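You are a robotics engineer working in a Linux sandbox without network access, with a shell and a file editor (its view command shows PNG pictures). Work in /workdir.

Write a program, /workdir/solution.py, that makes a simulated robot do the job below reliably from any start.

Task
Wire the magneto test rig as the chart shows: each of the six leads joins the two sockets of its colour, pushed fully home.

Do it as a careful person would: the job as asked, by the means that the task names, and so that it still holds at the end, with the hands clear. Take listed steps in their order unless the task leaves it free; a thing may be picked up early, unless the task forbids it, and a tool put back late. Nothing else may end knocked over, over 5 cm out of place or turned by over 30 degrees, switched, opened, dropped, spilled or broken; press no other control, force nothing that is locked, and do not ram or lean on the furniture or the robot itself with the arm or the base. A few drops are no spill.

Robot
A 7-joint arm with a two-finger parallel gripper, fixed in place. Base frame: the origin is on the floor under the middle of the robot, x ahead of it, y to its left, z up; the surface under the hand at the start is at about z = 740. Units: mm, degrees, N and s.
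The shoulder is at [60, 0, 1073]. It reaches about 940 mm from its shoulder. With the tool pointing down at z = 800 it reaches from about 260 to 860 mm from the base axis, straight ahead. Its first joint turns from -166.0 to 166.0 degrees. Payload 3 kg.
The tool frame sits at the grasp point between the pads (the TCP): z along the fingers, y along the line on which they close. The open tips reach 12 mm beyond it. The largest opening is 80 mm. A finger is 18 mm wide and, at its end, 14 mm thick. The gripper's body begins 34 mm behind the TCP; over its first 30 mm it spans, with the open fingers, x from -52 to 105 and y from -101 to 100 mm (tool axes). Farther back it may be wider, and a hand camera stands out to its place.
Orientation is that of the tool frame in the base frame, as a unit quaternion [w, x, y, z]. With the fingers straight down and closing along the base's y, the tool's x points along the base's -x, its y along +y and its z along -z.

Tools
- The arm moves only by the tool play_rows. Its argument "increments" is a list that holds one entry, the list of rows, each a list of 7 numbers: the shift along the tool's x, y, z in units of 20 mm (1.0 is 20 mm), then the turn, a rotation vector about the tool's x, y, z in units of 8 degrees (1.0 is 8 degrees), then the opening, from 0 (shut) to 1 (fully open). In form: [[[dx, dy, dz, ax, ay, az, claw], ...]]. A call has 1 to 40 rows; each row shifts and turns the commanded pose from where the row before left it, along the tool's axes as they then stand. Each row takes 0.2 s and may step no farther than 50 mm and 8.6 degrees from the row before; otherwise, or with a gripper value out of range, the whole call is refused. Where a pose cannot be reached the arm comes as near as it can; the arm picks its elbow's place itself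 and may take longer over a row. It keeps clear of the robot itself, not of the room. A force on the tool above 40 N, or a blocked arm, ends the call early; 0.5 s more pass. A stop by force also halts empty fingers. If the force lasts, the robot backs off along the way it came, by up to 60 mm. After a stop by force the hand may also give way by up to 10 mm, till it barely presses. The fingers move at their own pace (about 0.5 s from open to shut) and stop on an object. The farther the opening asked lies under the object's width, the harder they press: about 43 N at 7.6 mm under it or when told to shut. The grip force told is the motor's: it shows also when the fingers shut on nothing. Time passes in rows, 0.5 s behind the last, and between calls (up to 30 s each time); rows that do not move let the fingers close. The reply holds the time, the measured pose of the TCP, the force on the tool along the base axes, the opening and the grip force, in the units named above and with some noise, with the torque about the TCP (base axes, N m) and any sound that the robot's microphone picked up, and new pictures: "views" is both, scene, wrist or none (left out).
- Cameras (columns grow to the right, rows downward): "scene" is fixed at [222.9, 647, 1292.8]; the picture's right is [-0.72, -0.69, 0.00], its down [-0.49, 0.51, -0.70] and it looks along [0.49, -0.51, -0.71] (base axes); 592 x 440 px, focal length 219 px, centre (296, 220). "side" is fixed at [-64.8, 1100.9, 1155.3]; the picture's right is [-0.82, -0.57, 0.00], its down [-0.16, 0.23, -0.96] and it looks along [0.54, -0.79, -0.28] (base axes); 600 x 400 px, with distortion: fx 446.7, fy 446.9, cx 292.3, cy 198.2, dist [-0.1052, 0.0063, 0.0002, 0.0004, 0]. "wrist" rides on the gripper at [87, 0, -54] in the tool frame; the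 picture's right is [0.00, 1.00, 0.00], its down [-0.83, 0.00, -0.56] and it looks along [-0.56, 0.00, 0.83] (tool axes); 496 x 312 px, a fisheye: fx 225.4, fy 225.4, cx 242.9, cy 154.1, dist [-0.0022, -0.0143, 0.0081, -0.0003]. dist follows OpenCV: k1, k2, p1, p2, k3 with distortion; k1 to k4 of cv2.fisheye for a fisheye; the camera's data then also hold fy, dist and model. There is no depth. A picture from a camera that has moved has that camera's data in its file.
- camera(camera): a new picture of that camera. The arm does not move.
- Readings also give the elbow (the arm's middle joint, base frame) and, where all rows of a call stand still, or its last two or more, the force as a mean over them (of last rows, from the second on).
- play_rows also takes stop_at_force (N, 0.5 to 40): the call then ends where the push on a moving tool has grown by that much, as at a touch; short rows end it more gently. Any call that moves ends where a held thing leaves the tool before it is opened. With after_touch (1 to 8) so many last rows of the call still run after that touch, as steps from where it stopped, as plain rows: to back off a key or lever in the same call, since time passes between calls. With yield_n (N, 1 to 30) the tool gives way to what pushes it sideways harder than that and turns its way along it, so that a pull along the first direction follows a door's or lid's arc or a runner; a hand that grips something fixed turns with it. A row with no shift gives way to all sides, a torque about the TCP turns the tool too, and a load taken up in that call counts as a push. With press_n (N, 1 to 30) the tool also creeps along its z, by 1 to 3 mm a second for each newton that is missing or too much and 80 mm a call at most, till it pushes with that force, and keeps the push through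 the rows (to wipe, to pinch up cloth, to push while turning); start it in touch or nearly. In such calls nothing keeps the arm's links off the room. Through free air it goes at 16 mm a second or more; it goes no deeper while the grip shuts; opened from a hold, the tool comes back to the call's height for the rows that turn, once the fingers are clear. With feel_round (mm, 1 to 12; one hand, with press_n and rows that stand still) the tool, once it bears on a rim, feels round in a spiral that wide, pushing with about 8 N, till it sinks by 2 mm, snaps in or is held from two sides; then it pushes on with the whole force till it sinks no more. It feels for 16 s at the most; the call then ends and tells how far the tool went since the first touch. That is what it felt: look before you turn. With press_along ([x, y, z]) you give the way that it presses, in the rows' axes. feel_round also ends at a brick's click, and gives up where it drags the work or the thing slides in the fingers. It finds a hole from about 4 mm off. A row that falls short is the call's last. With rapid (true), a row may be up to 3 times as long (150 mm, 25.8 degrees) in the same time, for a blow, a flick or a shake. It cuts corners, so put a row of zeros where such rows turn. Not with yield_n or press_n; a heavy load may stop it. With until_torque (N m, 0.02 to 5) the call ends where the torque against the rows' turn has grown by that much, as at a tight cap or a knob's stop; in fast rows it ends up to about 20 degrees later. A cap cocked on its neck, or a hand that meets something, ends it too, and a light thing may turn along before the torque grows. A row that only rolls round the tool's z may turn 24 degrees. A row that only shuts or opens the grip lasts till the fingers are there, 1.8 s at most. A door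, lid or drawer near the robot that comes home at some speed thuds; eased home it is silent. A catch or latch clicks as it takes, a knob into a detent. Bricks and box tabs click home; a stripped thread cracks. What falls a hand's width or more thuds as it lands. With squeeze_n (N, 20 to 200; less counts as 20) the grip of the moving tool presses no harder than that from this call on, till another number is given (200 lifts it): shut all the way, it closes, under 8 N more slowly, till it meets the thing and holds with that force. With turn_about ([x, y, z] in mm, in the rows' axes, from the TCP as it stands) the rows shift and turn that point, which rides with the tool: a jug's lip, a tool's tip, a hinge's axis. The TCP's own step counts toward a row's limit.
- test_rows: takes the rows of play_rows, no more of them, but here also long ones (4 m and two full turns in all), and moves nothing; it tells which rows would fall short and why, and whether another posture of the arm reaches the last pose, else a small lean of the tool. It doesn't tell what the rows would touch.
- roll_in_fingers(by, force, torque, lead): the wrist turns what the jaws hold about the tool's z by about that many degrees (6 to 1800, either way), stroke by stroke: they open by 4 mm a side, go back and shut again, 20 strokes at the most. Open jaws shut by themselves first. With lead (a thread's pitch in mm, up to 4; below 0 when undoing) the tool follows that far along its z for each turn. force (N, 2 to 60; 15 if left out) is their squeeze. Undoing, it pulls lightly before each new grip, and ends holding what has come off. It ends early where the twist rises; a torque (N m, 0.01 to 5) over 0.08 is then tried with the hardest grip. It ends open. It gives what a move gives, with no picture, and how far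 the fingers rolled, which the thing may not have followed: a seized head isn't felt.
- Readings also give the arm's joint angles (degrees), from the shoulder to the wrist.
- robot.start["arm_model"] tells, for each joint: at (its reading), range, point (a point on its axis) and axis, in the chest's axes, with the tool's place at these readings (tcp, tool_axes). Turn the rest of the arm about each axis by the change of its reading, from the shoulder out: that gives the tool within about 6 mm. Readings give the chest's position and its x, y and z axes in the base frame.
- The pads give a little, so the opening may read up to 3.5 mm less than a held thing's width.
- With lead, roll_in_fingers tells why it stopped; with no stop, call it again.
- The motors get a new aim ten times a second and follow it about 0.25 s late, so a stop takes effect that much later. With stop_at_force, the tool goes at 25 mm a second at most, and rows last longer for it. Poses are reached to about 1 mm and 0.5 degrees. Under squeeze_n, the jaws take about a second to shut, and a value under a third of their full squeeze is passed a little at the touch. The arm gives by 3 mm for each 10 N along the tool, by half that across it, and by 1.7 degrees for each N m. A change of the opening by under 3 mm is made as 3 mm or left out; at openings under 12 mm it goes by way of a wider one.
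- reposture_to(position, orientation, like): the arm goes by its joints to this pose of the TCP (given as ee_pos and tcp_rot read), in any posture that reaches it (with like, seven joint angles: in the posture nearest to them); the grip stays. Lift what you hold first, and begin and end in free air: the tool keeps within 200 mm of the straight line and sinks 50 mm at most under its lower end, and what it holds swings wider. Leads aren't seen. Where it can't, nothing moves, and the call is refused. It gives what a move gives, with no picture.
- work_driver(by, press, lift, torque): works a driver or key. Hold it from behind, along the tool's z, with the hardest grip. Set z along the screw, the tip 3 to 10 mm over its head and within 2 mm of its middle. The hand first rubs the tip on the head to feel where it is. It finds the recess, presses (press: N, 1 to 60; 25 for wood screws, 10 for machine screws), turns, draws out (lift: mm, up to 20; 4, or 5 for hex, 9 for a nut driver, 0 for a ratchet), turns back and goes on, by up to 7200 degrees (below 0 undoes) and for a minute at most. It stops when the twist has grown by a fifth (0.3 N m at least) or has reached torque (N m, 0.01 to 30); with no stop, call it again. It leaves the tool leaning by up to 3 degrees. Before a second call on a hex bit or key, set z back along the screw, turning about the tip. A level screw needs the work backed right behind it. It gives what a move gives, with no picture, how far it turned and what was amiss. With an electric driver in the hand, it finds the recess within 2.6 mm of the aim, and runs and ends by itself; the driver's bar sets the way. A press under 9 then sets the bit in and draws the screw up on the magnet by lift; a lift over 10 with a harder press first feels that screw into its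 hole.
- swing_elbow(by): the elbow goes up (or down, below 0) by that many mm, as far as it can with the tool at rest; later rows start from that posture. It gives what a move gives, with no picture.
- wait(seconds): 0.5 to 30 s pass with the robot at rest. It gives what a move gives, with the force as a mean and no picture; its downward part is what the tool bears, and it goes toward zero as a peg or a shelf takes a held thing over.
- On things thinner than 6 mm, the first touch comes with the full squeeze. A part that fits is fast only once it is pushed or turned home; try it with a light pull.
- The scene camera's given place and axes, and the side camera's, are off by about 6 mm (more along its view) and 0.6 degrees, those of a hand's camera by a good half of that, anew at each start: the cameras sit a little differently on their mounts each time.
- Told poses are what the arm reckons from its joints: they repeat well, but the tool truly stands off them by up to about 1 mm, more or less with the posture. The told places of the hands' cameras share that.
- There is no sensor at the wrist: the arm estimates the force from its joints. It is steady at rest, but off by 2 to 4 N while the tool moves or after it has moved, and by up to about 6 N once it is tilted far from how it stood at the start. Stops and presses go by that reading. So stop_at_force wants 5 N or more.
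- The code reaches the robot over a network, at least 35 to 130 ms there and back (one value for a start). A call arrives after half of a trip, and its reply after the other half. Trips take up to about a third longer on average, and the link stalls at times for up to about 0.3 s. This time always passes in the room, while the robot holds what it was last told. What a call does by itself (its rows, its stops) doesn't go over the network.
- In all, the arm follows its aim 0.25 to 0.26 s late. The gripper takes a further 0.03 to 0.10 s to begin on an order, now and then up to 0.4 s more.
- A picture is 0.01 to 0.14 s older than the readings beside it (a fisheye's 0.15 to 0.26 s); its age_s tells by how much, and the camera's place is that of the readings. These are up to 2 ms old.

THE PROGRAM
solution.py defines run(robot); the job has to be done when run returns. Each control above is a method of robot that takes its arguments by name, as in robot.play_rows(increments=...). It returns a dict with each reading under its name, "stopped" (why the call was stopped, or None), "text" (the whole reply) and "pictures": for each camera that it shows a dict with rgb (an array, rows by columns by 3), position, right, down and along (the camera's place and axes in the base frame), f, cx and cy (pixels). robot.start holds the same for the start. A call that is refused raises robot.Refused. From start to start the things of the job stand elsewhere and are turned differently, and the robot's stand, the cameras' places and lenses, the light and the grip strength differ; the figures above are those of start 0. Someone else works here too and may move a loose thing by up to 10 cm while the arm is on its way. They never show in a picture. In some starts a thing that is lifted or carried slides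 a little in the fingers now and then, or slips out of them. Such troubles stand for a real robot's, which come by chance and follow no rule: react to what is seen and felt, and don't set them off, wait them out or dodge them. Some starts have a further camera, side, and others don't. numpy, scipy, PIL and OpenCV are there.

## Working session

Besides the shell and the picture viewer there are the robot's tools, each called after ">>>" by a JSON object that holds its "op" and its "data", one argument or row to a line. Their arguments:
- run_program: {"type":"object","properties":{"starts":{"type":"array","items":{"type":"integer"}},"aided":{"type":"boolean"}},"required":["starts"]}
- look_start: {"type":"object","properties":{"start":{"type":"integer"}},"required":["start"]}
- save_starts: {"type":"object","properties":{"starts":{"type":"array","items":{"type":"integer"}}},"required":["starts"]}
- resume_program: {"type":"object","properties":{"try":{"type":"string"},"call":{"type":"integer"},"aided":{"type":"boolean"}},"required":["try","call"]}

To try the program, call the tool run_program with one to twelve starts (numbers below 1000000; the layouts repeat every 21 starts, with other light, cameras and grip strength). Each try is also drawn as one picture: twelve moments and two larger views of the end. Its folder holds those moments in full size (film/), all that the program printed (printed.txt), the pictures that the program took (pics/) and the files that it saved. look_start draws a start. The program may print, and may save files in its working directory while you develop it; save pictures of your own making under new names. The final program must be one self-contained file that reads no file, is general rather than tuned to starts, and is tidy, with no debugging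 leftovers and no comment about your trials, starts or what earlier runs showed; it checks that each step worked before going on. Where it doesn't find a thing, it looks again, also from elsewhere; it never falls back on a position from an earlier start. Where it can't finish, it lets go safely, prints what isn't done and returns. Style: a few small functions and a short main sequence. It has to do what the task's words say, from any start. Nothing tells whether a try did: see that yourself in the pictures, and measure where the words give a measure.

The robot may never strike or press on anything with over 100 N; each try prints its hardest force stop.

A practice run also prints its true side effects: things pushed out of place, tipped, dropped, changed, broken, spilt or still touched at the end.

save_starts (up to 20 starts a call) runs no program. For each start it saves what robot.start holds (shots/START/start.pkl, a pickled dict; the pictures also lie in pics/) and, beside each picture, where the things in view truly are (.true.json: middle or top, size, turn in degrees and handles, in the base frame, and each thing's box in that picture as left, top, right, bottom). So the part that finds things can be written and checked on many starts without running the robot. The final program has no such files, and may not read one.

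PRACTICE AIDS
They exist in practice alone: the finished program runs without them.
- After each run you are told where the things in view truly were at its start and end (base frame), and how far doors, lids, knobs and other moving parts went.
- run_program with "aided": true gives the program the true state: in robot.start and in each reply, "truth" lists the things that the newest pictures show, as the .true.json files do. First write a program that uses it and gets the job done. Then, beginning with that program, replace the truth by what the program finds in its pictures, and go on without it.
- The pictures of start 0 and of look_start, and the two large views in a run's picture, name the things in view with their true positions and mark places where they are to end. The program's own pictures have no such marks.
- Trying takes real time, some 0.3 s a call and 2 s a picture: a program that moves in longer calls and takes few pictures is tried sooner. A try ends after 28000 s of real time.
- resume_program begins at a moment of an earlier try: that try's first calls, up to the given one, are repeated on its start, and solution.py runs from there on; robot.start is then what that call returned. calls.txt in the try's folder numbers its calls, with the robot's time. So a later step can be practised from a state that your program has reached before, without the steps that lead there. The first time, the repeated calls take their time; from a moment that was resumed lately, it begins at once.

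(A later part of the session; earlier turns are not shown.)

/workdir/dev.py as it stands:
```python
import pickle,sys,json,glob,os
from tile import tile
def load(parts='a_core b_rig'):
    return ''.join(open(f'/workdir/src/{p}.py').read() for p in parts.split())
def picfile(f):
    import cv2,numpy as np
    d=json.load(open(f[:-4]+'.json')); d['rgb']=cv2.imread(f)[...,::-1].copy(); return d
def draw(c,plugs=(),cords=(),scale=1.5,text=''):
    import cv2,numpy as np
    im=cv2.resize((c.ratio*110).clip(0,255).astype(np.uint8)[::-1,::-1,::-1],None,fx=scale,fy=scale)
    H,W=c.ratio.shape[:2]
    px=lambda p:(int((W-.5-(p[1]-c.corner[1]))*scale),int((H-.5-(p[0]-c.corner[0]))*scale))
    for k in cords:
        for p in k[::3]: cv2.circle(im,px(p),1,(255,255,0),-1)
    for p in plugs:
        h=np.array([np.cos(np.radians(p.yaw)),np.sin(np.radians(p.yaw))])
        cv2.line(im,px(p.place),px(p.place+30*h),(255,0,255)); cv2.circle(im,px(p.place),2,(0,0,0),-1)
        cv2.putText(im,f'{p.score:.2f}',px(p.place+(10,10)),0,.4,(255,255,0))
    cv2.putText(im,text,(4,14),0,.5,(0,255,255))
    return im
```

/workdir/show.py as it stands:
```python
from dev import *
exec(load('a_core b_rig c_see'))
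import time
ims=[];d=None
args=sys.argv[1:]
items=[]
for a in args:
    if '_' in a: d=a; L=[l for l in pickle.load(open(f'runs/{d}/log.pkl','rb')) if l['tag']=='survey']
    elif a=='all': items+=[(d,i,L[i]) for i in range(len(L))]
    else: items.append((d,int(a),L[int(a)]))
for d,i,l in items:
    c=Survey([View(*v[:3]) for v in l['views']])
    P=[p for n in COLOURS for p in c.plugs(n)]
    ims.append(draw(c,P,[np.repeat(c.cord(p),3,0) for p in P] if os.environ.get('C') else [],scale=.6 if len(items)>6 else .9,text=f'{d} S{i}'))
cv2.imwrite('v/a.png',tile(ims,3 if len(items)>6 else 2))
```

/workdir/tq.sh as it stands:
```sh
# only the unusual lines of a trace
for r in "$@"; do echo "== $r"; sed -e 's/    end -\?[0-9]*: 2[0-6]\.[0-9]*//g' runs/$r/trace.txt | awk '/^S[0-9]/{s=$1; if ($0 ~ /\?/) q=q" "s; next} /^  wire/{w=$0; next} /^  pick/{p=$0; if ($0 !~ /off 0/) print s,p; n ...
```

>>> {"op": "run_program", "data": {
  "starts": [18,19,20,31,33,34,21,32,22,23,28,37]
}}

```text
start 18: the program ran to its end; ended at 831 s after 651 calls; force stops 0; side effects: none; picture: runs/026_start18/film.png
truly, at the start (base frame, mm): orange lead middle [479.0, 578.0, 742.0]; orange plug middle [484.0, 743.0, 746.0], turned 21.0 degrees; orange plug middle [474.0, 413.0, 746.0], turned 33.0 degrees; blue lead middle [339.0, 606.0, 742.0]; blue plug middle [347.0, 771.0, 746.0], turned 90.0 degrees; blue plug middle [328.0, 442.0, 746.0], turned 107.0 degrees; red lead middle [315.0, 679.0, 742.0]; red plug middle [301.0, 843.0, 746.0], turned 51.0 degrees; red plug middle [327.0, 514.0, 746.0], turned 65.0 degrees; yellow lead middle [310.0, 53.0, 742.0]; yellow plug middle [272.0, 214.0, 746.0], turned 179.0 degrees; yellow plug middle [348.0,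 -107.0, 746.0], turned 180.0 degrees; green lead middle [425.0, 232.0, 742.0]; green plug middle [384.0, 392.0, 746.0], turned 46.0 degrees; green plug middle [466.0, 73.0, 746.0], turned 40.0 degrees; white lead middle [342.0, 210.0, 742.0]
truly, at the end (base frame, mm): orange lead middle [445.0, 637.0, 761.0]; orange plug middle [516.0, 622.0, 785.0], turned -47.0 degrees; orange plug middle [516.0, 715.0, 785.0], turned -89.0 degrees; blue lead middle [472.0, 467.0, 766.0]; blue plug middle [516.0, 396.0, 785.0], turned -24.0 degrees; blue plug middle [516.0, 570.0, 785.0], turned 77.0 degrees; red lead middle [446.0, 447.0, 762.0]; red plug middle [516.0, 448.0, 785.0], turned -35.0 degrees; red plug middle [516.0, 518.0, 785.0], turned 169.0 degrees; yellow lead middle [440.0, 264.0, 764.0]; yellow plug middle [516.0, 170.0, 785.0], turned 88.0 degrees; yellow plug middle [516.0, 344.0, 785.0], turned 142.0 degrees; green lead middle [429.0, 262.0, 764.0]; green plug middle [516.0, 222.0, 785.0], turned -30.0 degrees; green plug middle [516.0, 292.0, 785.0], turned 147.0 degrees; white lead middle [429.0, 81.0, 765.0]
Trying again: the green lead was not gripped well.
All six leads are wired.

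start 19: the program ran to its end; ended at 829 s after 728 calls; force stops 1, the hardest at 40 N; side effects: none; picture: runs/026_start19/film.png
truly, at the start (base frame, mm): orange lead middle [582.0, 326.0, 742.0]; orange plug middle [544.0, 487.0, 746.0], turned 36.0 degrees; orange plug middle [620.0, 165.0, 746.0], turned 48.0 degrees; blue lead middle [620.0, 481.0, 742.0]; blue plug middle [617.0, 646.0, 746.0], turned 164.0 degrees; blue plug middle [623.0, 316.0, 746.0], turned 166.0 degrees; red lead middle [423.0, 428.0, 742.0]; red plug middle [449.0, 591.0, 746.0], turned 9.0 degrees; red plug middle [398.0, 265.0, 746.0], turned 16.0 degrees; yellow lead middle [535.0, 118.0, 742.0]; yellow plug middle [532.0, 283.0, 746.0], turned 167.0 degrees; yellow plug middle [539.0, -47.0, 746.0], turned 168.0 degrees; green lead middle [599.0, 106.0, 742.0]; green plug middle [576.0, 270.0, 746.0], turned 39.0 degrees; green plug middle [622.0, -57.0, 746.0], turned 34.0 degrees; white lead middle [580.0, -52.0, 742.0]
truly, at the end (base frame, mm): orange lead middle [591.0, 490.0, 764.0]; orange plug middle [666.0, 565.0, 785.0], turned -85.0 degrees; orange plug middle [666.0, 472.0, 785.0], turned -177.0 degrees; blue lead middle [588.0, 341.0, 767.0]; blue plug middle [666.0, 420.0, 785.0], turned -46.0 degrees; blue plug middle [666.0, 246.0, 785.0], turned 120.0 degrees; red lead middle [578.0, 339.0, 765.0]; red plug middle [666.0, 298.0, 785.0], turned -49.0 degrees; red plug middle [666.0, 368.0, 785.0], turned 155.0 degrees; yellow lead middle [587.0, 112.0, 771.0]; yellow plug middle [666.0, 20.0, 785.0], turned -15.0 degrees; yellow plug middle [666.0, 194.0, 785.0], turned -176.0 degrees; green lead middle [578.0, 113.0, 763.0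]; green plug middle [666.0, 142.0, 785.0], turned -31.0 degrees; green plug middle [666.0, 72.0, 785.0], turned 178.0 degrees; white lead middle [579.0, -64.0, 773.0]
Trying again: the hand was stopped on its way.
All six leads are wired.

start 20: the program ran to its end; ended at 686 s after 549 calls; force stops 0; side effects: none; picture: runs/026_start20/film.png
truly, at the start (base frame, mm): orange lead middle [493.0, 462.0, 742.0]; orange plug middle [502.0, 627.0, 746.0], turned 19.0 degrees; orange plug middle [483.0, 297.0, 746.0], turned 31.0 degrees; blue lead middle [448.0, 502.0, 742.0]; blue plug middle [452.0, 667.0, 746.0], turned 161.0 degrees; blue plug middle [444.0, 337.0, 746.0], turned 163.0 degrees; red lead middle [364.0, 516.0, 742.0]; red plug middle [354.0, 681.0, 746.0], turned 21.0 degrees; red plug middle [375.0, 351.0, 746.0], turned 29.0 degrees; yellow lead middle [451.0, -32.0, 742.0]; yellow plug middle [405.0, 127.0, 746.0], turned -178.0 degrees; yellow plug middle [497.0, -190.0, 746.0], turned -177.0 degrees; green lead middle [568.0, 0.0, 742.0]; green plug middle [578.0, 165.0, 746.0], turned 28.0 degrees; green plug middle [559.0, -164.0, 746.0], turned 23.0 degrees; white lead middle [522.0, 70.0, 742.0]
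truly, at the end (base frame, mm): orange lead middle [542.0, 539.0, 763.0]; orange plug middle [616.0, 615.0, 785.0], turned -29.0 degrees; orange plug middle [616.0, 522.0, 785.0], turned -174.0 degrees; blue lead middle [539.0, 389.0, 766.0]; blue plug middle [616.0, 296.0, 785.0], turned 24.0 degrees; blue plug middle [616.0, 470.0, 785.0], turned 37.0 degrees; red lead middle [528.0, 389.0, 764.0]; red plug middle [616.0, 348.0, 785.0], turned 24.0 degrees; red plug middle [616.0, 418.0, 785.0], turned 132.0 degrees; yellow lead middle [537.0, 164.0, 770.0]; yellow plug middle [616.0, 70.0, 785.0], turned -107.0 degrees; yellow plug middle [616.0, 244.0, 785.0], turned -174.0 degrees; green lead middle [529.0, 162.0, 764.0]; green plug middle [616.0, 122.0, 785.0], turned -177.0 degrees; green plug middle [616.0, 192.0, 785.0], turned 133.0 degrees; white lead middle [530.0, -18.0, 763.0]
All six leads are wired.

start 31: the program ran to its end; ended at 664 s after 543 calls; force stops 0; side effects: none; picture: runs/026_start31/film.png
truly, at the start (base frame, mm): orange lead middle [463.0, 443.0, 742.0]; orange plug middle [475.0, 606.0, 746.0], turned -170.0 degrees; orange plug middle [418.0, 286.0, 746.0], turned -31.0 degrees; blue lead middle [413.0, 448.0, 744.0]; blue plug middle [361.0, 604.0, 746.0], turned 89.0 degrees; blue plug middle [472.0, 294.0, 746.0], turned -67.0 degrees; red lead middle [325.0, 530.0, 742.0]; red plug middle [369.0, 689.0, 746.0], turned 64.0 degrees; red plug middle [284.0, 370.0, 746.0], turned 78.0 degrees; yellow lead middle [308.0, 88.0, 742.0]; yellow plug middle [293.0, 253.0, 746.0], turned 171.0 degrees; yellow plug middle [324.0, -76.0, 746.0], turned 172.0 degrees; green lead middle [413.0, -89.0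, 742.0]; green plug middle [452.0, 71.0, 746.0], turned 18.0 degrees; green plug middle [374.0, -249.0, 746.0], turned 12.0 degrees; white lead middle [371.0, 63.0, 742.0]
truly, at the end (base frame, mm): orange lead middle [429.0, 524.0, 764.0]; orange plug middle [516.0, 472.0, 785.0], turned -56.0 degrees; orange plug middle [516.0, 565.0, 785.0], turned 93.0 degrees; blue lead middle [437.0, 339.0, 770.0]; blue plug middle [516.0, 246.0, 785.0], turned 22.0 degrees; blue plug middle [516.0, 420.0, 785.0], turned -67.0 degrees; red lead middle [429.0, 339.0, 764.0]; red plug middle [516.0, 298.0, 785.0], turned -19.0 degrees; red plug middle [516.0, 368.0, 785.0], turned 117.0 degrees; yellow lead middle [437.0, 113.0, 770.0]; yellow plug middle [516.0, 20.0, 785.0], turned -59.0 degrees; yellow plug middle [516.0, 194.0, 785.0], turned 3.0 degrees; green lead middle [429.0, 113.0, 763.0]; green plug middle [516.0, 142.0, 785.0], turned -148.0 degrees; green plug middle [516.0, 72.0, 785.0], turned 78.0 degrees; white lead middle [429.0, -69.0, 765.0]
All six leads are wired.

start 33: the program ran to its end; ended at 707 s after 559 calls; force stops 0; side effects: none; picture: runs/026_start33/film.png
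truly, at the start (base frame, mm): orange lead middle [644.0, 76.0, 742.0]; orange plug middle [773.0, 178.0, 746.0], turned -29.0 degrees; orange plug middle [514.0, -27.0, 746.0], turned -17.0 degrees; blue lead middle [704.0, 173.0, 742.0]; blue plug middle [816.0, 294.0, 746.0], turned 120.0 degrees; blue plug middle [592.0, 51.0, 746.0], turned 122.0 degrees; red lead middle [590.0, 185.0, 742.0]; red plug middle [679.0, 324.0, 746.0], turned -15.0 degrees; red plug middle [500.0, 46.0, 746.0], turned -8.0 degrees; yellow lead middle [236.0, -236.0, 742.0]; yellow plug middle [315.0, -91.0, 746.0], turned 137.0 degrees; yellow plug middle [157.0, -380.0, 746.0], turned 138.0 degrees; green lead middle [354.0, -295.0, 742.0]; green plug middle [479.0, -186.0, 746.0], turned -105.0 degrees; green plug middle [230.0, -403.0, 746.0], turned -72.0 degrees; white lead middle [434.0, -186.0, 742.0]
truly, at the end (base frame, mm): orange lead middle [728.0, 106.0, 764.0]; orange plug middle [835.0, 105.0, 785.0], turned 35.0 degrees; orange plug middle [769.0, 40.0, 785.0], turned 135.0 degrees; blue lead middle [621.0, 0.0, 766.0]; blue plug middle [610.0, -120.0, 785.0], turned -84.0 degrees; blue plug middle [733.0, 3.0, 785.0], turned 147.0 degrees; red lead middle [614.0, 8.0, 764.0]; red plug middle [646.0, -83.0, 785.0], turned -127.0 degrees; red plug middle [696.0, -34.0, 785.0], turned 60.0 degrees; yellow lead middle [460.0, -159.0, 769.0]; yellow plug middle [572.0, -157.0, 785.0], turned -62.0 degrees; yellow plug middle [450.0, -280.0, 785.0], turned 68.0 degrees; green lead middle [455.0, -153.0, 763.0]; green plug middle [486.0, -243.0, 785.0], turned -28.0 degrees; green plug middle [536.0, -194.0, 785.0], turned -116.0 degrees; white lead middle [326.0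, -282.0, 765.0]
All six leads are wired.

start 34: the program ran to its end; ended at 681 s after 545 calls; force stops 0; side effects: none; picture: runs/026_start34/film.png
truly, at the start (base frame, mm): orange lead middle [502.0, 480.0, 742.0]; orange plug middle [470.0, 641.0, 746.0], turned 34.0 degrees; orange plug middle [535.0, 318.0, 746.0], turned 46.0 degrees; blue lead middle [450.0, 471.0, 742.0]; blue plug middle [412.0, 631.0, 746.0], turned 176.0 degrees; blue plug middle [487.0, 310.0, 746.0], turned 178.0 degrees; red lead middle [300.0, 486.0, 742.0]; red plug middle [290.0, 650.0, 746.0], turned 21.0 degrees; red plug middle [309.0, 321.0, 746.0], turned 29.0 degrees; yellow lead middle [355.0, 46.0, 742.0]; yellow plug middle [363.0, 211.0, 746.0], turned 162.0 degrees; yellow plug middle [345.0, -118.0, 746.0], turned 163.0 degrees; green lead middle [389.0, 57.0, 742.0]; green plug middle [393.0, 222.0, 746.0], turned 30.0 degrees; green plug middle [384.0, -108.0, 746.0], turned 24.0 degrees; white lead middle [439.0, 52.0, 742.0]
truly, at the end (base frame, mm): orange lead middle [491.0, 539.0, 764.0]; orange plug middle [566.0, 615.0, 785.0], turned -74.0 degrees; orange plug middle [565.0, 522.0, 785.0], turned 171.0 degrees; blue lead middle [488.0, 389.0, 767.0]; blue plug middle [566.0, 296.0, 785.0], turned -57.0 degrees; blue plug middle [566.0, 470.0, 785.0], turned 68.0 degrees; red lead middle [478.0, 389.0, 765.0]; red plug middle [566.0, 348.0, 785.0], turned -40.0 degrees; red plug middle [566.0, 418.0, 785.0], turned -32.0 degrees; yellow lead middle [487.0, 163.0, 770.0]; yellow plug middle [566.0, 70.0, 785.0], turned 1.0 degrees; yellow plug middle [566.0, 244.0, 785.0], turned 17.0 degrees; green lead middle [478.0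, 162.0, 763.0]; green plug middle [566.0, 192.0, 785.0], turned -53.0 degrees; green plug middle [566.0, 122.0, 785.0], turned 115.0 degrees; white lead middle [479.0, -19.0, 764.0]
All six leads are wired.

start 21: the program ran to its end; ended at 769 s after 621 calls; force stops 0; side effects: none; picture: runs/026_start21/film.png
truly, at the start (base frame, mm): orange lead middle [533.0, 577.0, 742.0]; orange plug middle [541.0, 742.0, 746.0], turned 20.0 degrees; orange plug middle [524.0, 412.0, 746.0], turned 32.0 degrees; blue lead middle [457.0, 466.0, 742.0]; blue plug middle [411.0, 625.0, 746.0], turned 179.0 degrees; blue plug middle [503.0, 308.0, 746.0], turned -179.0 degrees; red lead middle [331.0, 422.0, 742.0]; red plug middle [366.0, 583.0, 746.0], turned 6.0 degrees; red plug middle [296.0, 261.0, 746.0], turned 13.0 degrees; yellow lead middle [366.0, 28.0, 742.0]; yellow plug middle [346.0, 192.0, 746.0], turned 172.0 degrees; yellow plug middle [386.0, -136.0, 746.0], turned 173.0 degrees; green lead middle [391.0, 205.0, 744.0]; green plug middle [379.0, 369.0, 746.0], turned -166.0 degrees; green plug middle [422.0, 44.0, 746.0], turned -76.0 degrees; white lead middle [416.0, 122.0, 744.0]
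truly, at the end (base frame, mm): orange lead middle [495.0, 586.0, 763.0]; orange plug middle [566.0, 572.0, 785.0], turned -44.0 degrees; orange plug middle [566.0, 665.0, 785.0], turned -93.0 degrees; blue lead middle [489.0, 439.0, 766.0]; blue plug middle [566.0, 520.0, 785.0], turned -103.0 degrees; blue plug middle [566.0, 346.0, 785.0], turned -122.0 degrees; red lead middle [478.0, 440.0, 764.0]; red plug middle [566.0, 398.0, 785.0], turned 55.0 degrees; red plug middle [566.0, 468.0, 785.0], turned 152.0 degrees; yellow lead middle [489.0, 214.0, 765.0]; yellow plug middle [566.0, 120.0, 785.0], turned 100.0 degrees; yellow plug middle [566.0, 294.0, 785.0], turned -162.0 degrees; green lead middle [478.0, 212.0, 763.0]; green plug middle [566.0, 242.0, 785.0], turned 37.0 degrees; green plug middle [566.0, 172.0, 785.0], turned -108.0 degrees; white lead middle [479.0, 30.0, 764.0]
Trying again: the white lead was not gripped well.
All six leads are wired.

start 32: the program ran to its end; ended at 925 s after 741 calls; force stops 0; side effects: none; picture: runs/026_start32/film.png
truly, at the start (base frame, mm): orange lead middle [491.0, 444.0, 742.0]; orange plug middle [494.0, 609.0, 746.0], turned 22.0 degrees; orange plug middle [490.0, 279.0, 746.0], turned 34.0 degrees; blue lead middle [450.0, 446.0, 742.0]; blue plug middle [442.0, 611.0, 746.0], turned 165.0 degrees; blue plug middle [458.0, 282.0, 746.0], turned 167.0 degrees; red lead middle [398.0, 538.0, 742.0]; red plug middle [413.0, 702.0, 746.0], turned 12.0 degrees; red plug middle [382.0, 373.0, 746.0], turned 20.0 degrees; yellow lead middle [405.0, -76.0, 744.0]; yellow plug middle [467.0, 75.0, 746.0], turned -120.0 degrees; yellow plug middle [370.0, -237.0, 746.0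], turned 40.0 degrees; green lead middle [349.0, 30.0, 742.0]; green plug middle [371.0, 194.0, 746.0], turned 24.0 degrees; green plug middle [326.0, -133.0, 746.0], turned 18.0 degrees; white lead middle [430.0, -11.0, 742.0]
truly, at the end (base frame, mm): orange lead middle [450.0, 483.0, 762.0]; orange plug middle [516.0, 565.0, 785.0], turned 8.0 degrees; orange plug middle [516.0, 472.0, 785.0], turned -144.0 degrees; blue lead middle [438.0, 340.0, 770.0]; blue plug middle [516.0, 420.0, 785.0], turned -80.0 degrees; blue plug middle [516.0, 246.0, 785.0], turned -166.0 degrees; red lead middle [429.0, 339.0, 763.0]; red plug middle [516.0, 368.0, 785.0], turned 58.0 degrees; red plug middle [516.0, 298.0, 785.0], turned -178.0 degrees; yellow lead middle [437.0, 113.0, 770.0]; yellow plug middle [516.0, 194.0, 785.0], turned -36.0 degrees; yellow plug middle [516.0, 20.0, 785.0], turned -113.0 degrees; green lead middle [428.0, 112.0, 763.0]; green plug middle [516.0, 72.0, 785.0], turned -10.0 degrees; green plug middle [516.0, 142.0, 785.0], turned 159.0 degrees; white lead middle [430.0, -67.0, 764.0]
Trying again: the orange lead was not gripped well.
Trying again: the hand fell short of its goal.
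All six leads are wired.

start 22: the program ran to its end; ended at 833 s after 690 calls; force stops 3, the hardest at 158 N; side effects: none; picture: runs/026_start22/film.png
truly, at the start (base frame, mm): orange lead middle [479.0, 585.0, 742.0]; orange plug middle [455.0, 748.0, 746.0], turned 107.0 degrees; orange plug middle [498.0, 421.0, 746.0], turned 108.0 degrees; blue lead middle [439.0, 503.0, 742.0]; blue plug middle [459.0, 667.0, 746.0], turned 156.0 degrees; blue plug middle [420.0, 339.0, 746.0], turned 158.0 degrees; red lead middle [349.0, 608.0, 742.0]; red plug middle [395.0, 766.0, 746.0], turned 2.0 degrees; red plug middle [303.0, 449.0, 746.0], turned 9.0 degrees; yellow lead middle [359.0, -21.0, 742.0]; yellow plug middle [378.0, 143.0, 746.0], turned 177.0 degrees; yellow plug middle [339.0, -184.0, 746.0], turned -177.0 degrees; green lead middle [300.0, 110.0, 742.0]; green plug middle [302.0, 276.0, 746.0], turned 31.0 degrees; green plug middle [297.0, -54.0, 746.0], turned 25.0 degrees; white lead middle [390.0, 150.0, 742.0]
truly, at the end (base frame, mm): orange lead middle [441.0, 590.0, 764.0]; orange plug middle [516.0, 665.0, 785.0], turned -24.0 degrees; orange plug middle [516.0, 572.0, 785.0], turned 52.0 degrees; blue lead middle [437.0, 438.0, 770.0]; blue plug middle [516.0, 520.0, 785.0], turned 8.0 degrees; blue plug middle [516.0, 346.0, 785.0], turned 98.0 degrees; red lead middle [429.0, 440.0, 764.0]; red plug middle [515.0, 468.0, 785.0], turned -29.0 degrees; red plug middle [516.0, 398.0, 785.0], turned 115.0 degrees; yellow lead middle [439.0, 213.0, 766.0]; yellow plug middle [516.0, 120.0, 785.0], turned -3.0 degrees; yellow plug middle [516.0, 294.0, 785.0], turned -28.0 degrees; green lead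 middle [429.0, 213.0, 763.0]; green plug middle [516.0, 172.0, 785.0], turned 49.0 degrees; green plug middle [516.0, 242.0, 785.0], turned 128.0 degrees; white lead middle [430.0, 31.0, 764.0]
Trying again: the hand was stopped on its way.
Trying again: the hand was stopped on its way.
Trying again: the hand was stopped on its way.
All six leads are wired.

start 23: the program ran to its end; ended at 753 s after 610 calls; force stops 0; side effects: none; picture: runs/026_start23/film.png
truly, at the start (base frame, mm): orange lead middle [510.0, 545.0, 743.0]; orange plug middle [538.0, 707.0, 746.0], turned 85.0 degrees; orange plug middle [491.0, 381.0, 746.0], turned 70.0 degrees; blue lead middle [473.0, 488.0, 742.0]; blue plug middle [535.0, 640.0, 746.0], turned 123.0 degrees; blue plug middle [410.0, 335.0, 746.0], turned 143.0 degrees; red lead middle [331.0, 569.0, 742.0]; red plug middle [334.0, 734.0, 746.0], turned 17.0 degrees; red plug middle [329.0, 404.0, 746.0], turned 24.0 degrees; yellow lead middle [443.0, -92.0, 742.0]; yellow plug middle [419.0, 72.0, 746.0], turned 174.0 degrees; yellow plug middle [467.0, -255.0, 746.0], turned 175.0 degrees; green lead middle [346.0, 56.0, 742.0]; green plug middle [385.0, 216.0, 746.0], turned 18.0 degrees; green plug middle [307.0, -104.0, 746.0], turned 12.0 degrees; white lead middle [504.0, 110.0, 742.0]
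truly, at the end (base frame, mm): orange lead middle [501.0, 535.0, 766.0]; orange plug middle [566.0, 522.0, 785.0], turned 90.0 degrees; orange plug middle [566.0, 615.0, 785.0], turned 90.0 degrees; blue lead middle [487.0, 389.0, 770.0]; blue plug middle [566.0, 470.0, 785.0], turned 9.0 degrees; blue plug middle [566.0, 296.0, 785.0], turned 151.0 degrees; red lead middle [479.0, 389.0, 763.0]; red plug middle [566.0, 348.0, 785.0], turned -52.0 degrees; red plug middle [566.0, 418.0, 785.0], turned 148.0 degrees; yellow lead middle [489.0, 164.0, 766.0]; yellow plug middle [566.0, 70.0, 785.0], turned -48.0 degrees; yellow plug middle [566.0, 244.0, 785.0], turned 143.0 degrees; green lead middle [478.0, 162.0, 764.0]; green plug middle [566.0, 192.0, 785.0], turned -43.0 degrees; green plug middle [566.0, 122.0, 785.0], turned -137.0 degrees; white lead middle [480.0, -16.0, 766.0]
All six leads are wired.

start 28: the program ran to its end; ended at 828 s after 667 calls; force stops 2, the hardest at 48 N; side effects: none; picture: runs/026_start28/film.png
truly, at the start (base frame, mm): orange lead middle [328.0, 517.0, 743.0]; orange plug middle [258.0, 666.0, 746.0], turned -106.0 degrees; orange plug middle [388.0, 364.0, 746.0], turned -73.0 degrees; blue lead middle [340.0, 515.0, 744.0]; blue plug middle [190.0, 580.0, 746.0], turned -68.0 degrees; blue plug middle [466.0, 417.0, 746.0], turned 58.0 degrees; red lead middle [351.0, 413.0, 742.0]; red plug middle [225.0, 519.0, 746.0], turned -17.0 degrees; red plug middle [478.0, 307.0, 746.0], turned 3.0 degrees; yellow lead middle [545.0, 52.0, 744.0]; yellow plug middle [469.0, 197.0, 746.0], turned -101.0 degrees; yellow plug middle [647.0, -77.0, 746.0], turned 73.0 degrees; green lead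 middle [534.0, 98.0, 742.0]; green plug middle [388.0, 172.0, 746.0], turned 40.0 degrees; green plug middle [680.0, 26.0, 746.0], turned 10.0 degrees; white lead middle [670.0, 222.0, 742.0]
truly, at the end (base frame, mm): orange lead middle [285.0, 536.0, 763.0]; orange plug middle [319.0, 623.0, 785.0], turned -13.0 degrees; orange plug middle [385.0, 557.0, 785.0], turned 101.0 degrees; blue lead middle [423.0, 408.0, 767.0]; blue plug middle [544.0, 397.0, 785.0], turned 107.0 degrees; blue plug middle [421.0, 520.0, 785.0], turned -120.0 degrees; red lead middle [417.0, 397.0, 770.0]; red plug middle [507.0, 434.0, 785.0], turned 73.0 degrees; red plug middle [458.0, 483.0, 785.0], turned 144.0 degrees; yellow lead middle [584.0, 249.0, 766.0]; yellow plug middle [704.0, 238.0, 785.0], turned 105.0 degrees; yellow plug middle [581.0, 361.0, 785.0], turned 164.0 degrees; green lead middle [577.0, 241.0, 764.0]; green plug middle [618.0, 324.0, 785.0], turned 18.0 degrees; green plug middle [667.0, 274.0, 785.0], turned -168.0 degrees; white lead middle [706.0, 114.0, 765.0]
Trying again: the hand was stopped on its way.
Trying again: the hand was stopped on its way.
All six leads are wired.

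start 37: the program ran to its end; ended at 696 s after 593 calls; force stops 0; side effects: none; picture: runs/026_start37/film.png
truly, at the start (base frame, mm): orange lead middle [590.0, 526.0, 742.0]; orange plug middle [575.0, 690.0, 746.0], turned 28.0 degrees; orange plug middle [632.0, 367.0, 746.0], turned -178.0 degrees; blue lead middle [562.0, 430.0, 742.0]; blue plug middle [523.0, 591.0, 746.0], turned 102.0 degrees; blue plug middle [604.0, 271.0, 746.0], turned 137.0 degrees; red lead middle [492.0, 531.0, 742.0]; red plug middle [459.0, 692.0, 746.0], turned 29.0 degrees; red plug middle [525.0, 369.0, 746.0], turned 37.0 degrees; yellow lead middle [452.0, -39.0, 742.0]; yellow plug middle [407.0, 120.0, 746.0], turned -179.0 degrees; yellow plug middle [497.0, -198.0, 746.0], turned -178.0 degrees; green lead middle [504.0, 80.0, 742.0]; green plug middle [528.0, 242.0, 746.0], turned 87.0 degrees; green plug middle [506.0, -83.0, 746.0], turned -150.0 degrees; white lead middle [542.0, 87.0, 744.0]
truly, at the end (base frame, mm): orange lead middle [593.0, 538.0, 763.0]; orange plug middle [666.0, 615.0, 785.0], turned -81.0 degrees; orange plug middle [666.0, 522.0, 785.0], turned -146.0 degrees; blue lead middle [589.0, 390.0, 766.0]; blue plug middle [666.0, 470.0, 785.0], turned 21.0 degrees; blue plug middle [666.0, 296.0, 785.0], turned 158.0 degrees; red lead middle [579.0, 390.0, 764.0]; red plug middle [666.0, 348.0, 785.0], turned 25.0 degrees; red plug middle [666.0, 418.0, 785.0], turned 66.0 degrees; yellow lead middle [587.0, 162.0, 771.0]; yellow plug middle [666.0, 244.0, 785.0], turned -14.0 degrees; yellow plug middle [666.0, 70.0, 785.0], turned -115.0 degrees; green lead middle [579.0, 164.0, 763.0]; green plug middle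 [666.0, 122.0, 785.0], turned 7.0 degrees; green plug middle [666.0, 192.0, 785.0], turned 146.0 degrees; white lead middle [580.0, -18.0, 764.0]
All six leads are wired.
```

```bash
cd /workdir && sed -i 's/check_all True/&/' tq.sh && sh tq.sh 026_start22 026_start28 026_start19 026_start32 026_start18 026_start21 | grep -v "^cal\|low score" ; for s in 20 31 33 34 23 37; do sh tq.sh 026_start$s | grep -v "^cal\|low score\|rake\|check_all"; done | cut -c1-130
```

```text
== 026_start22
S10   wire blue 200 roll 0.0   pick blue [-195 244 15 104 10 0] clr 1.5 off 0 cost 0
S10   rake [-18 212 16 0 28 0] [-160 212 14 0 5 0]
S10      [-17 212 65 -0 28 -0]  | LIMIT at 154  gap 0.3 F [-4 -3 4]
S10   !! go the hand was stopped on its way [-18 212 32 0 28 0] at [-17 212 65 -0 28 -0] q [33 46 22 98 -69 38 103]
S11   rake [-18 140 16 0 28 0] [-160 140 14 0 5 0]
S11      [-18 140 65 0 28 -0]  | LIMIT at 94 N gap 0.2 F [-3 -0 6]
S11   !! go the hand was stopped on its way [-18 140 32 0 28 0] at [-18 140 65 0 28 -0] q [54 36 -9 113 -53 19 97]
S12   rake [-18 147 16 0 28 0] [-160 147 14 0 5 0]
S12      [-17 146 65 0 28 -0]  | LIMIT at 158  gap 0.0 F [-2 -2 4]
S12   !! go the hand was stopped on its way [-18 147 32 0 28 0] at [-17 146 65 0 28 -0] q [40 37 7 111 -67 26 104]
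S13   rake [-42 377 16 0 20 0] [-160 377 14 0 5 0]
S15   wire orange 252 roll 0.0   pick orange [-247 158 15 236 10 0] clr 1.5 off 0 cost 0
S15 check_all True 825
== 026_start28
S0   rake [-33 -79 16 0 28 0] [-160 -79 14 0 5 0]
S11   wire orange 345 roll 0.0 slant 58   pick orange [-140 117 16 -108 0 0] clr 4.5 off 0 cost 38
S11      [-150 114 100 -108 -0 2]  | LIMIT at 48 N gap 11.2 F [16 13 -11]
S11   !! go the hand was stopped on its way [-161 115 100 -108 -0 0] at [-150 114 100 -108 -0 2] q [75 15 -24 141 15 24 101]
S12   wire orange 345 roll 0.0 slant 58   pick orange [-142 121 16 -95 0 0] clr 4.5 off 0 cost 39
S12      [-143 116 96 -95 -0 1]  | LIMIT at 44 N gap 10.8 F [6 4 -6]
S12   !! go the hand was stopped on its way [-162 118 100 -95 0 -0] at [-143 116 96 -95 -0 1] q [79 18 -28 140 20 25 84]
S13   shift to [-147 300 14 92 10 0]
S13   pick orange [-77 328 14 35 10 0] clr 0.3 off 90 cost 15
S15   wire orange 252 roll 0.0   pick orange [-173 115 16 -92 0 0] clr 4.5 off 0 cost 32
S15 check_all True 826
== 026_start19
S0   rake [-34 154 16 0 28 0] [-160 154 14 0 5 0]
S9   wire yellow -200 roll 0.0 slant -58   pick yellow [-135 -262 16 -84 0 0] clr 4.5 off 0 cost 30
S9      [-137 -263 93 -89 1 0]  | LIMIT at 40 N gap 11.4 F [8 -0 -5]
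S9   !! go the hand was stopped on its way [-156 -262 100 -88 -0 0] at [-137 -263 93 -89 1 0] q [20 16 -23 141 13 24 75]
S9      [-137 -263 17 -89 1 0]  | stop gap 11.0 F [1 -2 0]
S10   shift to [-174 18 14 98 10 0]
S10   pick yellow [-150 10 14 77 10 0] clr 0.3 off 42 cost 7
S10     end -26: None
S10     end -200: None
S11   wire green -78 roll 0.0 slant 62   pick green [-122 35 17 121 10 -5] clr 1.5 off 0 cost 6
S11     end -26: None
S11     end -200: None
S12   wire green -148 roll 0.0   pick green [-182 -303 15 -100 10 0] clr 1.5 off 0 cost 0
S12     end -26: None
S12     end -200: None
S14   wire yellow -26 roll 0.0   pick yellow [-193 21 15 104 10 0] clr 1.5 off 0 cost 0
S14 check_all True 826
== 026_start32
S0   rake [-62 -334 15 0 12 0] [-160 -334 14 0 5 0]
S1   rake [-68 332 15 0 12 0] [-160 332 14 0 5 0]
S2   rake [-18 329 16 0 28 0] [-160 329 14 0 5 0]
S4   wire green -78 roll 0.0   pick green [-201 64 15 104 10 0] clr 1.5 off 0 cost 0
S4      [-12 -77 53 0 9 -0] snap | None gap 11.3 F [-30 -1 3]
S10   wire white -252 roll -0.0   pick white [-153 -99 15 88 10 0] clr 1.5 off 0 cost 2
S10      [-30 -252 54 0 10 0]  | stop gap 11.5 F [-2 -1 -3]
S10   feel [-28.    0.   14.9]
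S11   shift to [-132 216 14 124 10 0]
S11   pick orange [-148 248 14 126 10 0] clr 0.3 off 138 cost 59
S11   !! pick the orange lead was not gripped well
S12   shift to [-180 301 14 117 10 0]
S12   pick blue [-174 319 14 90 10 0] clr 0.3 off 66 cost 29
S16   wire orange 252 roll 0.0   pick orange [-167 119 16 259 0 0] clr 4.5 off 0 cost 34
S16   !! go the hand fell short of its goal [-47 252 80 0 0 0] at [-112 253 196 123 0 -0] q [164 -75 -89 112 -76 85 -28]
S17   wire orange 252 roll 0.0   pick orange [-219 158 14 196 0 0] clr 1.5 off 0 cost 2
S17 check_all True 918
== 026_start18
S0   rake [-38 101 16 0 20 0] [-160 101 14 0 5 0]
S1   wire white -345 roll 0.0 slant -62   pick white [-212 -7 15 100 10 0] clr 1.5 off 0 cost 0
S1     end -345: 27.75
S3   wire green -78 roll 0.0 slant 62   pick green [-147 10 15 112 10 0] clr 1.5 off 0 cost 0
S3   !! pick the green lead was not gripped well
S4   wire blue 200 roll 0.0 slant 58   pick blue [-196 81 15 260 10 0] clr 1.5 off 0 cost 6
S4      [-33 201 53 -0 10 -0]  | stop gap 11.2 F [1 -1 -1]
S4   feel [-31.1  -0.   15.2]
S6   wire red 148 roll 0.0 slant 62   pick red [-198 154 15 272 10 0] clr 1.5 off 0 cost 10
S6      [-32 149 54 0 10 -0]  | stop gap 11.2 F [-0 0 -0]
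S6   feel [-30.1   0.   15. ]
S6      [-27 147 50 -0 8 -1]  | stopped in row 3: it sank and bears agai gap 11.2 F [-1 0 0]
S6      [-11 147 52 0 4 -0] snap | None gap 11.2 F [-30 -9 9]
S10   wire orange 345 roll 6.0 slant 62   pick orange [-147 50 16 259 20 0] clr 1.5 off 0 cost 18
S10      [-23 343 55 -0 20 6]  | stop gap 11.2 F [-0 -1 0]
S10      [-20 343 56 0 14 6] snap | None gap 11.2 F [-21 -9 -2]
S13   wire green -78 roll 0.0   pick green [-177 71 15 92 10 0] clr 1.5 off 0 cost 0
S13     end -345: 27.5
S13 check_all True 828
== 026_start21
S0   rake [-38 151 16 0 20 0] [-160 151 14 0 5 0]
S8   wire green -148 roll 0.0   pick green [-216 -295 15 -112 10 0] clr 1.5 off 0 cost 9
S8      [-216 -293 15 -112 10 -0]  | stop gap 24.1 F [0 -1 1]
S9   wire white -345 roll -0.0 slant -58   pick white [-128 -72 18 -20 10 0] clr 4.5 off 0 cost 17
S9   !! pick the white lead was not gripped well
S12   wire white -345 roll -0.0 slant -58   pick white [-187 -179 16 -44 20 0] clr 1.5 off 0 cost 2
S12      [-35 -346 56 -0 19 0]  | stop gap 11.5 F [-4 -2 0]
S12   feel [-29.6  -0.   21.9]
S13   wire white -252 roll 0.0   pick white [-166 -129 18 96 10 0] clr 4.5 off 0 cost 20
S13 check_all True 766
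== 026_start20
S11   wire white -252 roll 0.0   pick white [-239 -151 15 124 10 0] clr 1.5 off 0 cost 0
== 026_start31
S11   wire blue 200 roll 0.0   pick blue [-135 223 15 60 10 0] clr 1.5 off 0 cost 0
== 026_start33
S12   wire orange 252 roll 0.0   pick orange [-234 151 15 240 10 0] clr 1.5 off 0 cost 0
== 026_start34
S11   wire red 148 roll 0.0   pick red [-164 311 15 96 10 0] clr 1.5 off 0 cost 0
== 026_start23
S13   wire orange 252 roll 0.0   pick orange [-199 123 15 252 10 0] clr 1.5 off 0 cost 6
== 026_start37
S12   wire orange 252 roll 0.0   pick orange [-194 132 16 256 20 0] clr 1.5 off 0 cost 14
```

```bash
cd /workdir && C=1 python3 show.py 026_start22 0 10 13 026_start28 0 11 026_start19 9; Q=1 python3 t_plan.py 026_start22 0; grep -o "wire [a-z]* -\?[0-9]*\|shift\|rake" runs/026_start22/trace.txt | tr '\n' ','; echo;  grep -o "wire [a-z]* -\?[0-9]*\|shift\|rake" runs/026_start28/trace.txt | tr '\n' ','; echo;  grep -o "wire [a-z]* -\?[0-9]*\|shift\|rake" runs/026_start19/trace.txt | tr '\n' ','
```

```text
orange wirings 506 64 (33, [-70, 419, 17, 96, 10, -5], [-10, 345, 56, 0, 10, 0])
blue wirings 511 108 (23, [-106, 28, 17, 264, 10, 5], [-10, 26, 57, 0, 10, 0])
white wirings 517 104 (4, [-128, -324, 15, -88, 10, 0], [-10, -345, 55, 0, 10, 0])
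1.1541905403137207
wire white -345,wire white -252,wire yellow -200,wire yellow -26,wire red 78,wire red 148,wire green -148,wire green -78,wire blue 26,wire blue 200,rake,rake,rake,rake,wire orange 345,wire orange 252,
rake,wire blue 26,wire blue 200,wire white -345,wire white -252,wire red 78,wire red 148,wire yellow -200,wire yellow -26,wire green -148,wire green -78,wire orange 345,wire orange 345,shift,wire orange 345,wire orange 252,
rake,wire white -345,wire white -252,wire orange 346,wire orange 252,wire blue 26,wire blue 200,wire red 78,wire red 148,wire yellow -200,shift,wire green -78,wire green -148,wire yellow -200,wire yellow -26,
```

View /workdir/v/a.png

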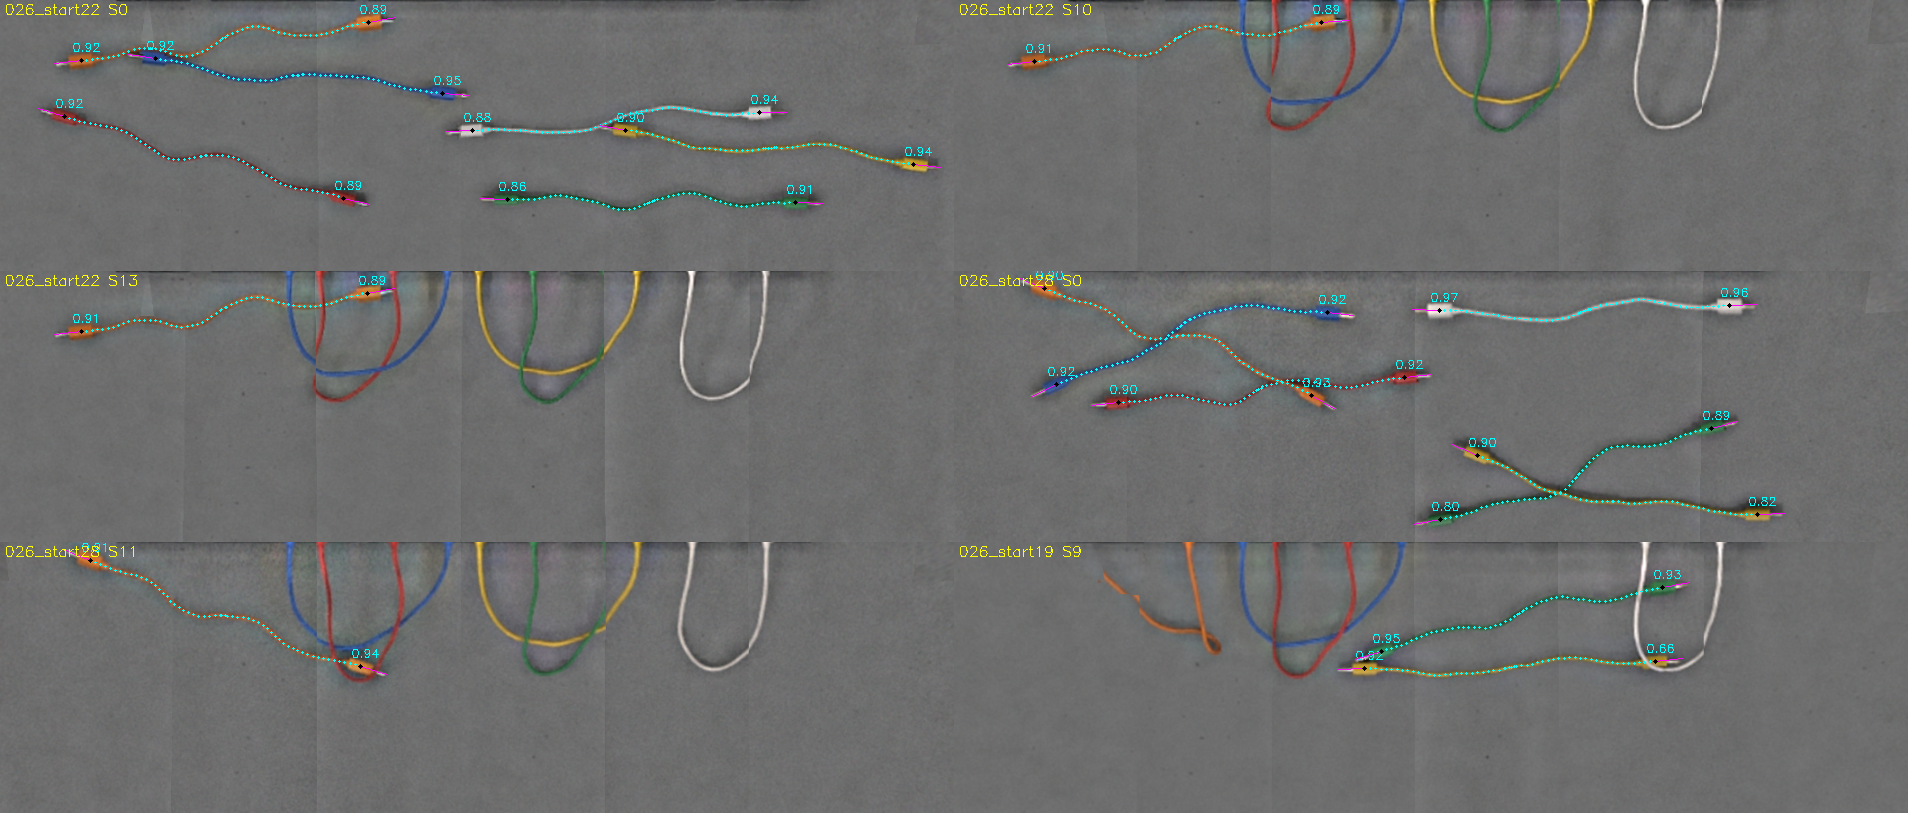

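```bash
cd /workdir && python3 - <<'EOF'
import pickle,glob,numpy as np
D=[]
for d in sorted(glob.glob('runs/016_*')+glob.glob('runs/018_*')+glob.glob('runs/026_*')):
    E={}
    for l in pickle.load(open(d+'/log.pkl','rb')):
        if l['tag']=='end' and l['r']: E.setdefault(round(l['socket'][1]),[]).append(l['r'])
    D+=[(v[-1]-v[0],d[5:],k,v) for k,v in E.items() if len(v)>1]
a=np.array([x[0] for x in D]); print(len(a),a.mean().round(2),a.std().round(2),np.percentile(a,[0,1,5,50,95,99,100]))
for x in sorted(D)[-6:]+sorted(D)[:3]: print(x)
EOF
```

```text
360 0.03 0.69 [-2.5    -1.8525 -1.      0.      1.25    1.75    2.5   ]
(np.float64(1.5), '026_start37', 345, [np.float64(23.75), np.float64(25.25)])
(np.float64(1.75), '026_start21', -148, [np.float64(22.25), np.float64(24.0)])
(np.float64(1.75), '026_start32', -26, [np.float64(24.0), np.float64(25.75)])
(np.float64(2.0), '026_start21', -345, [np.float64(23.5), np.float64(25.5)])
(np.float64(2.25), '016_start0', 26, [np.float64(23.0), np.float64(25.25)])
(np.float64(2.5), '026_start21', -201, [np.float64(22.25), np.float64(24.75)])
(np.float64(-2.5), '018_start17', -200, [np.float64(27.5), np.float64(25.0)])
(np.float64(-2.25), '016_start2', 345, [np.float64(24.5), np.float64(22.25)])
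(np.float64(-2.0), '016_start15', 345, [np.float64(26.5), np.float64(24.5)])
```

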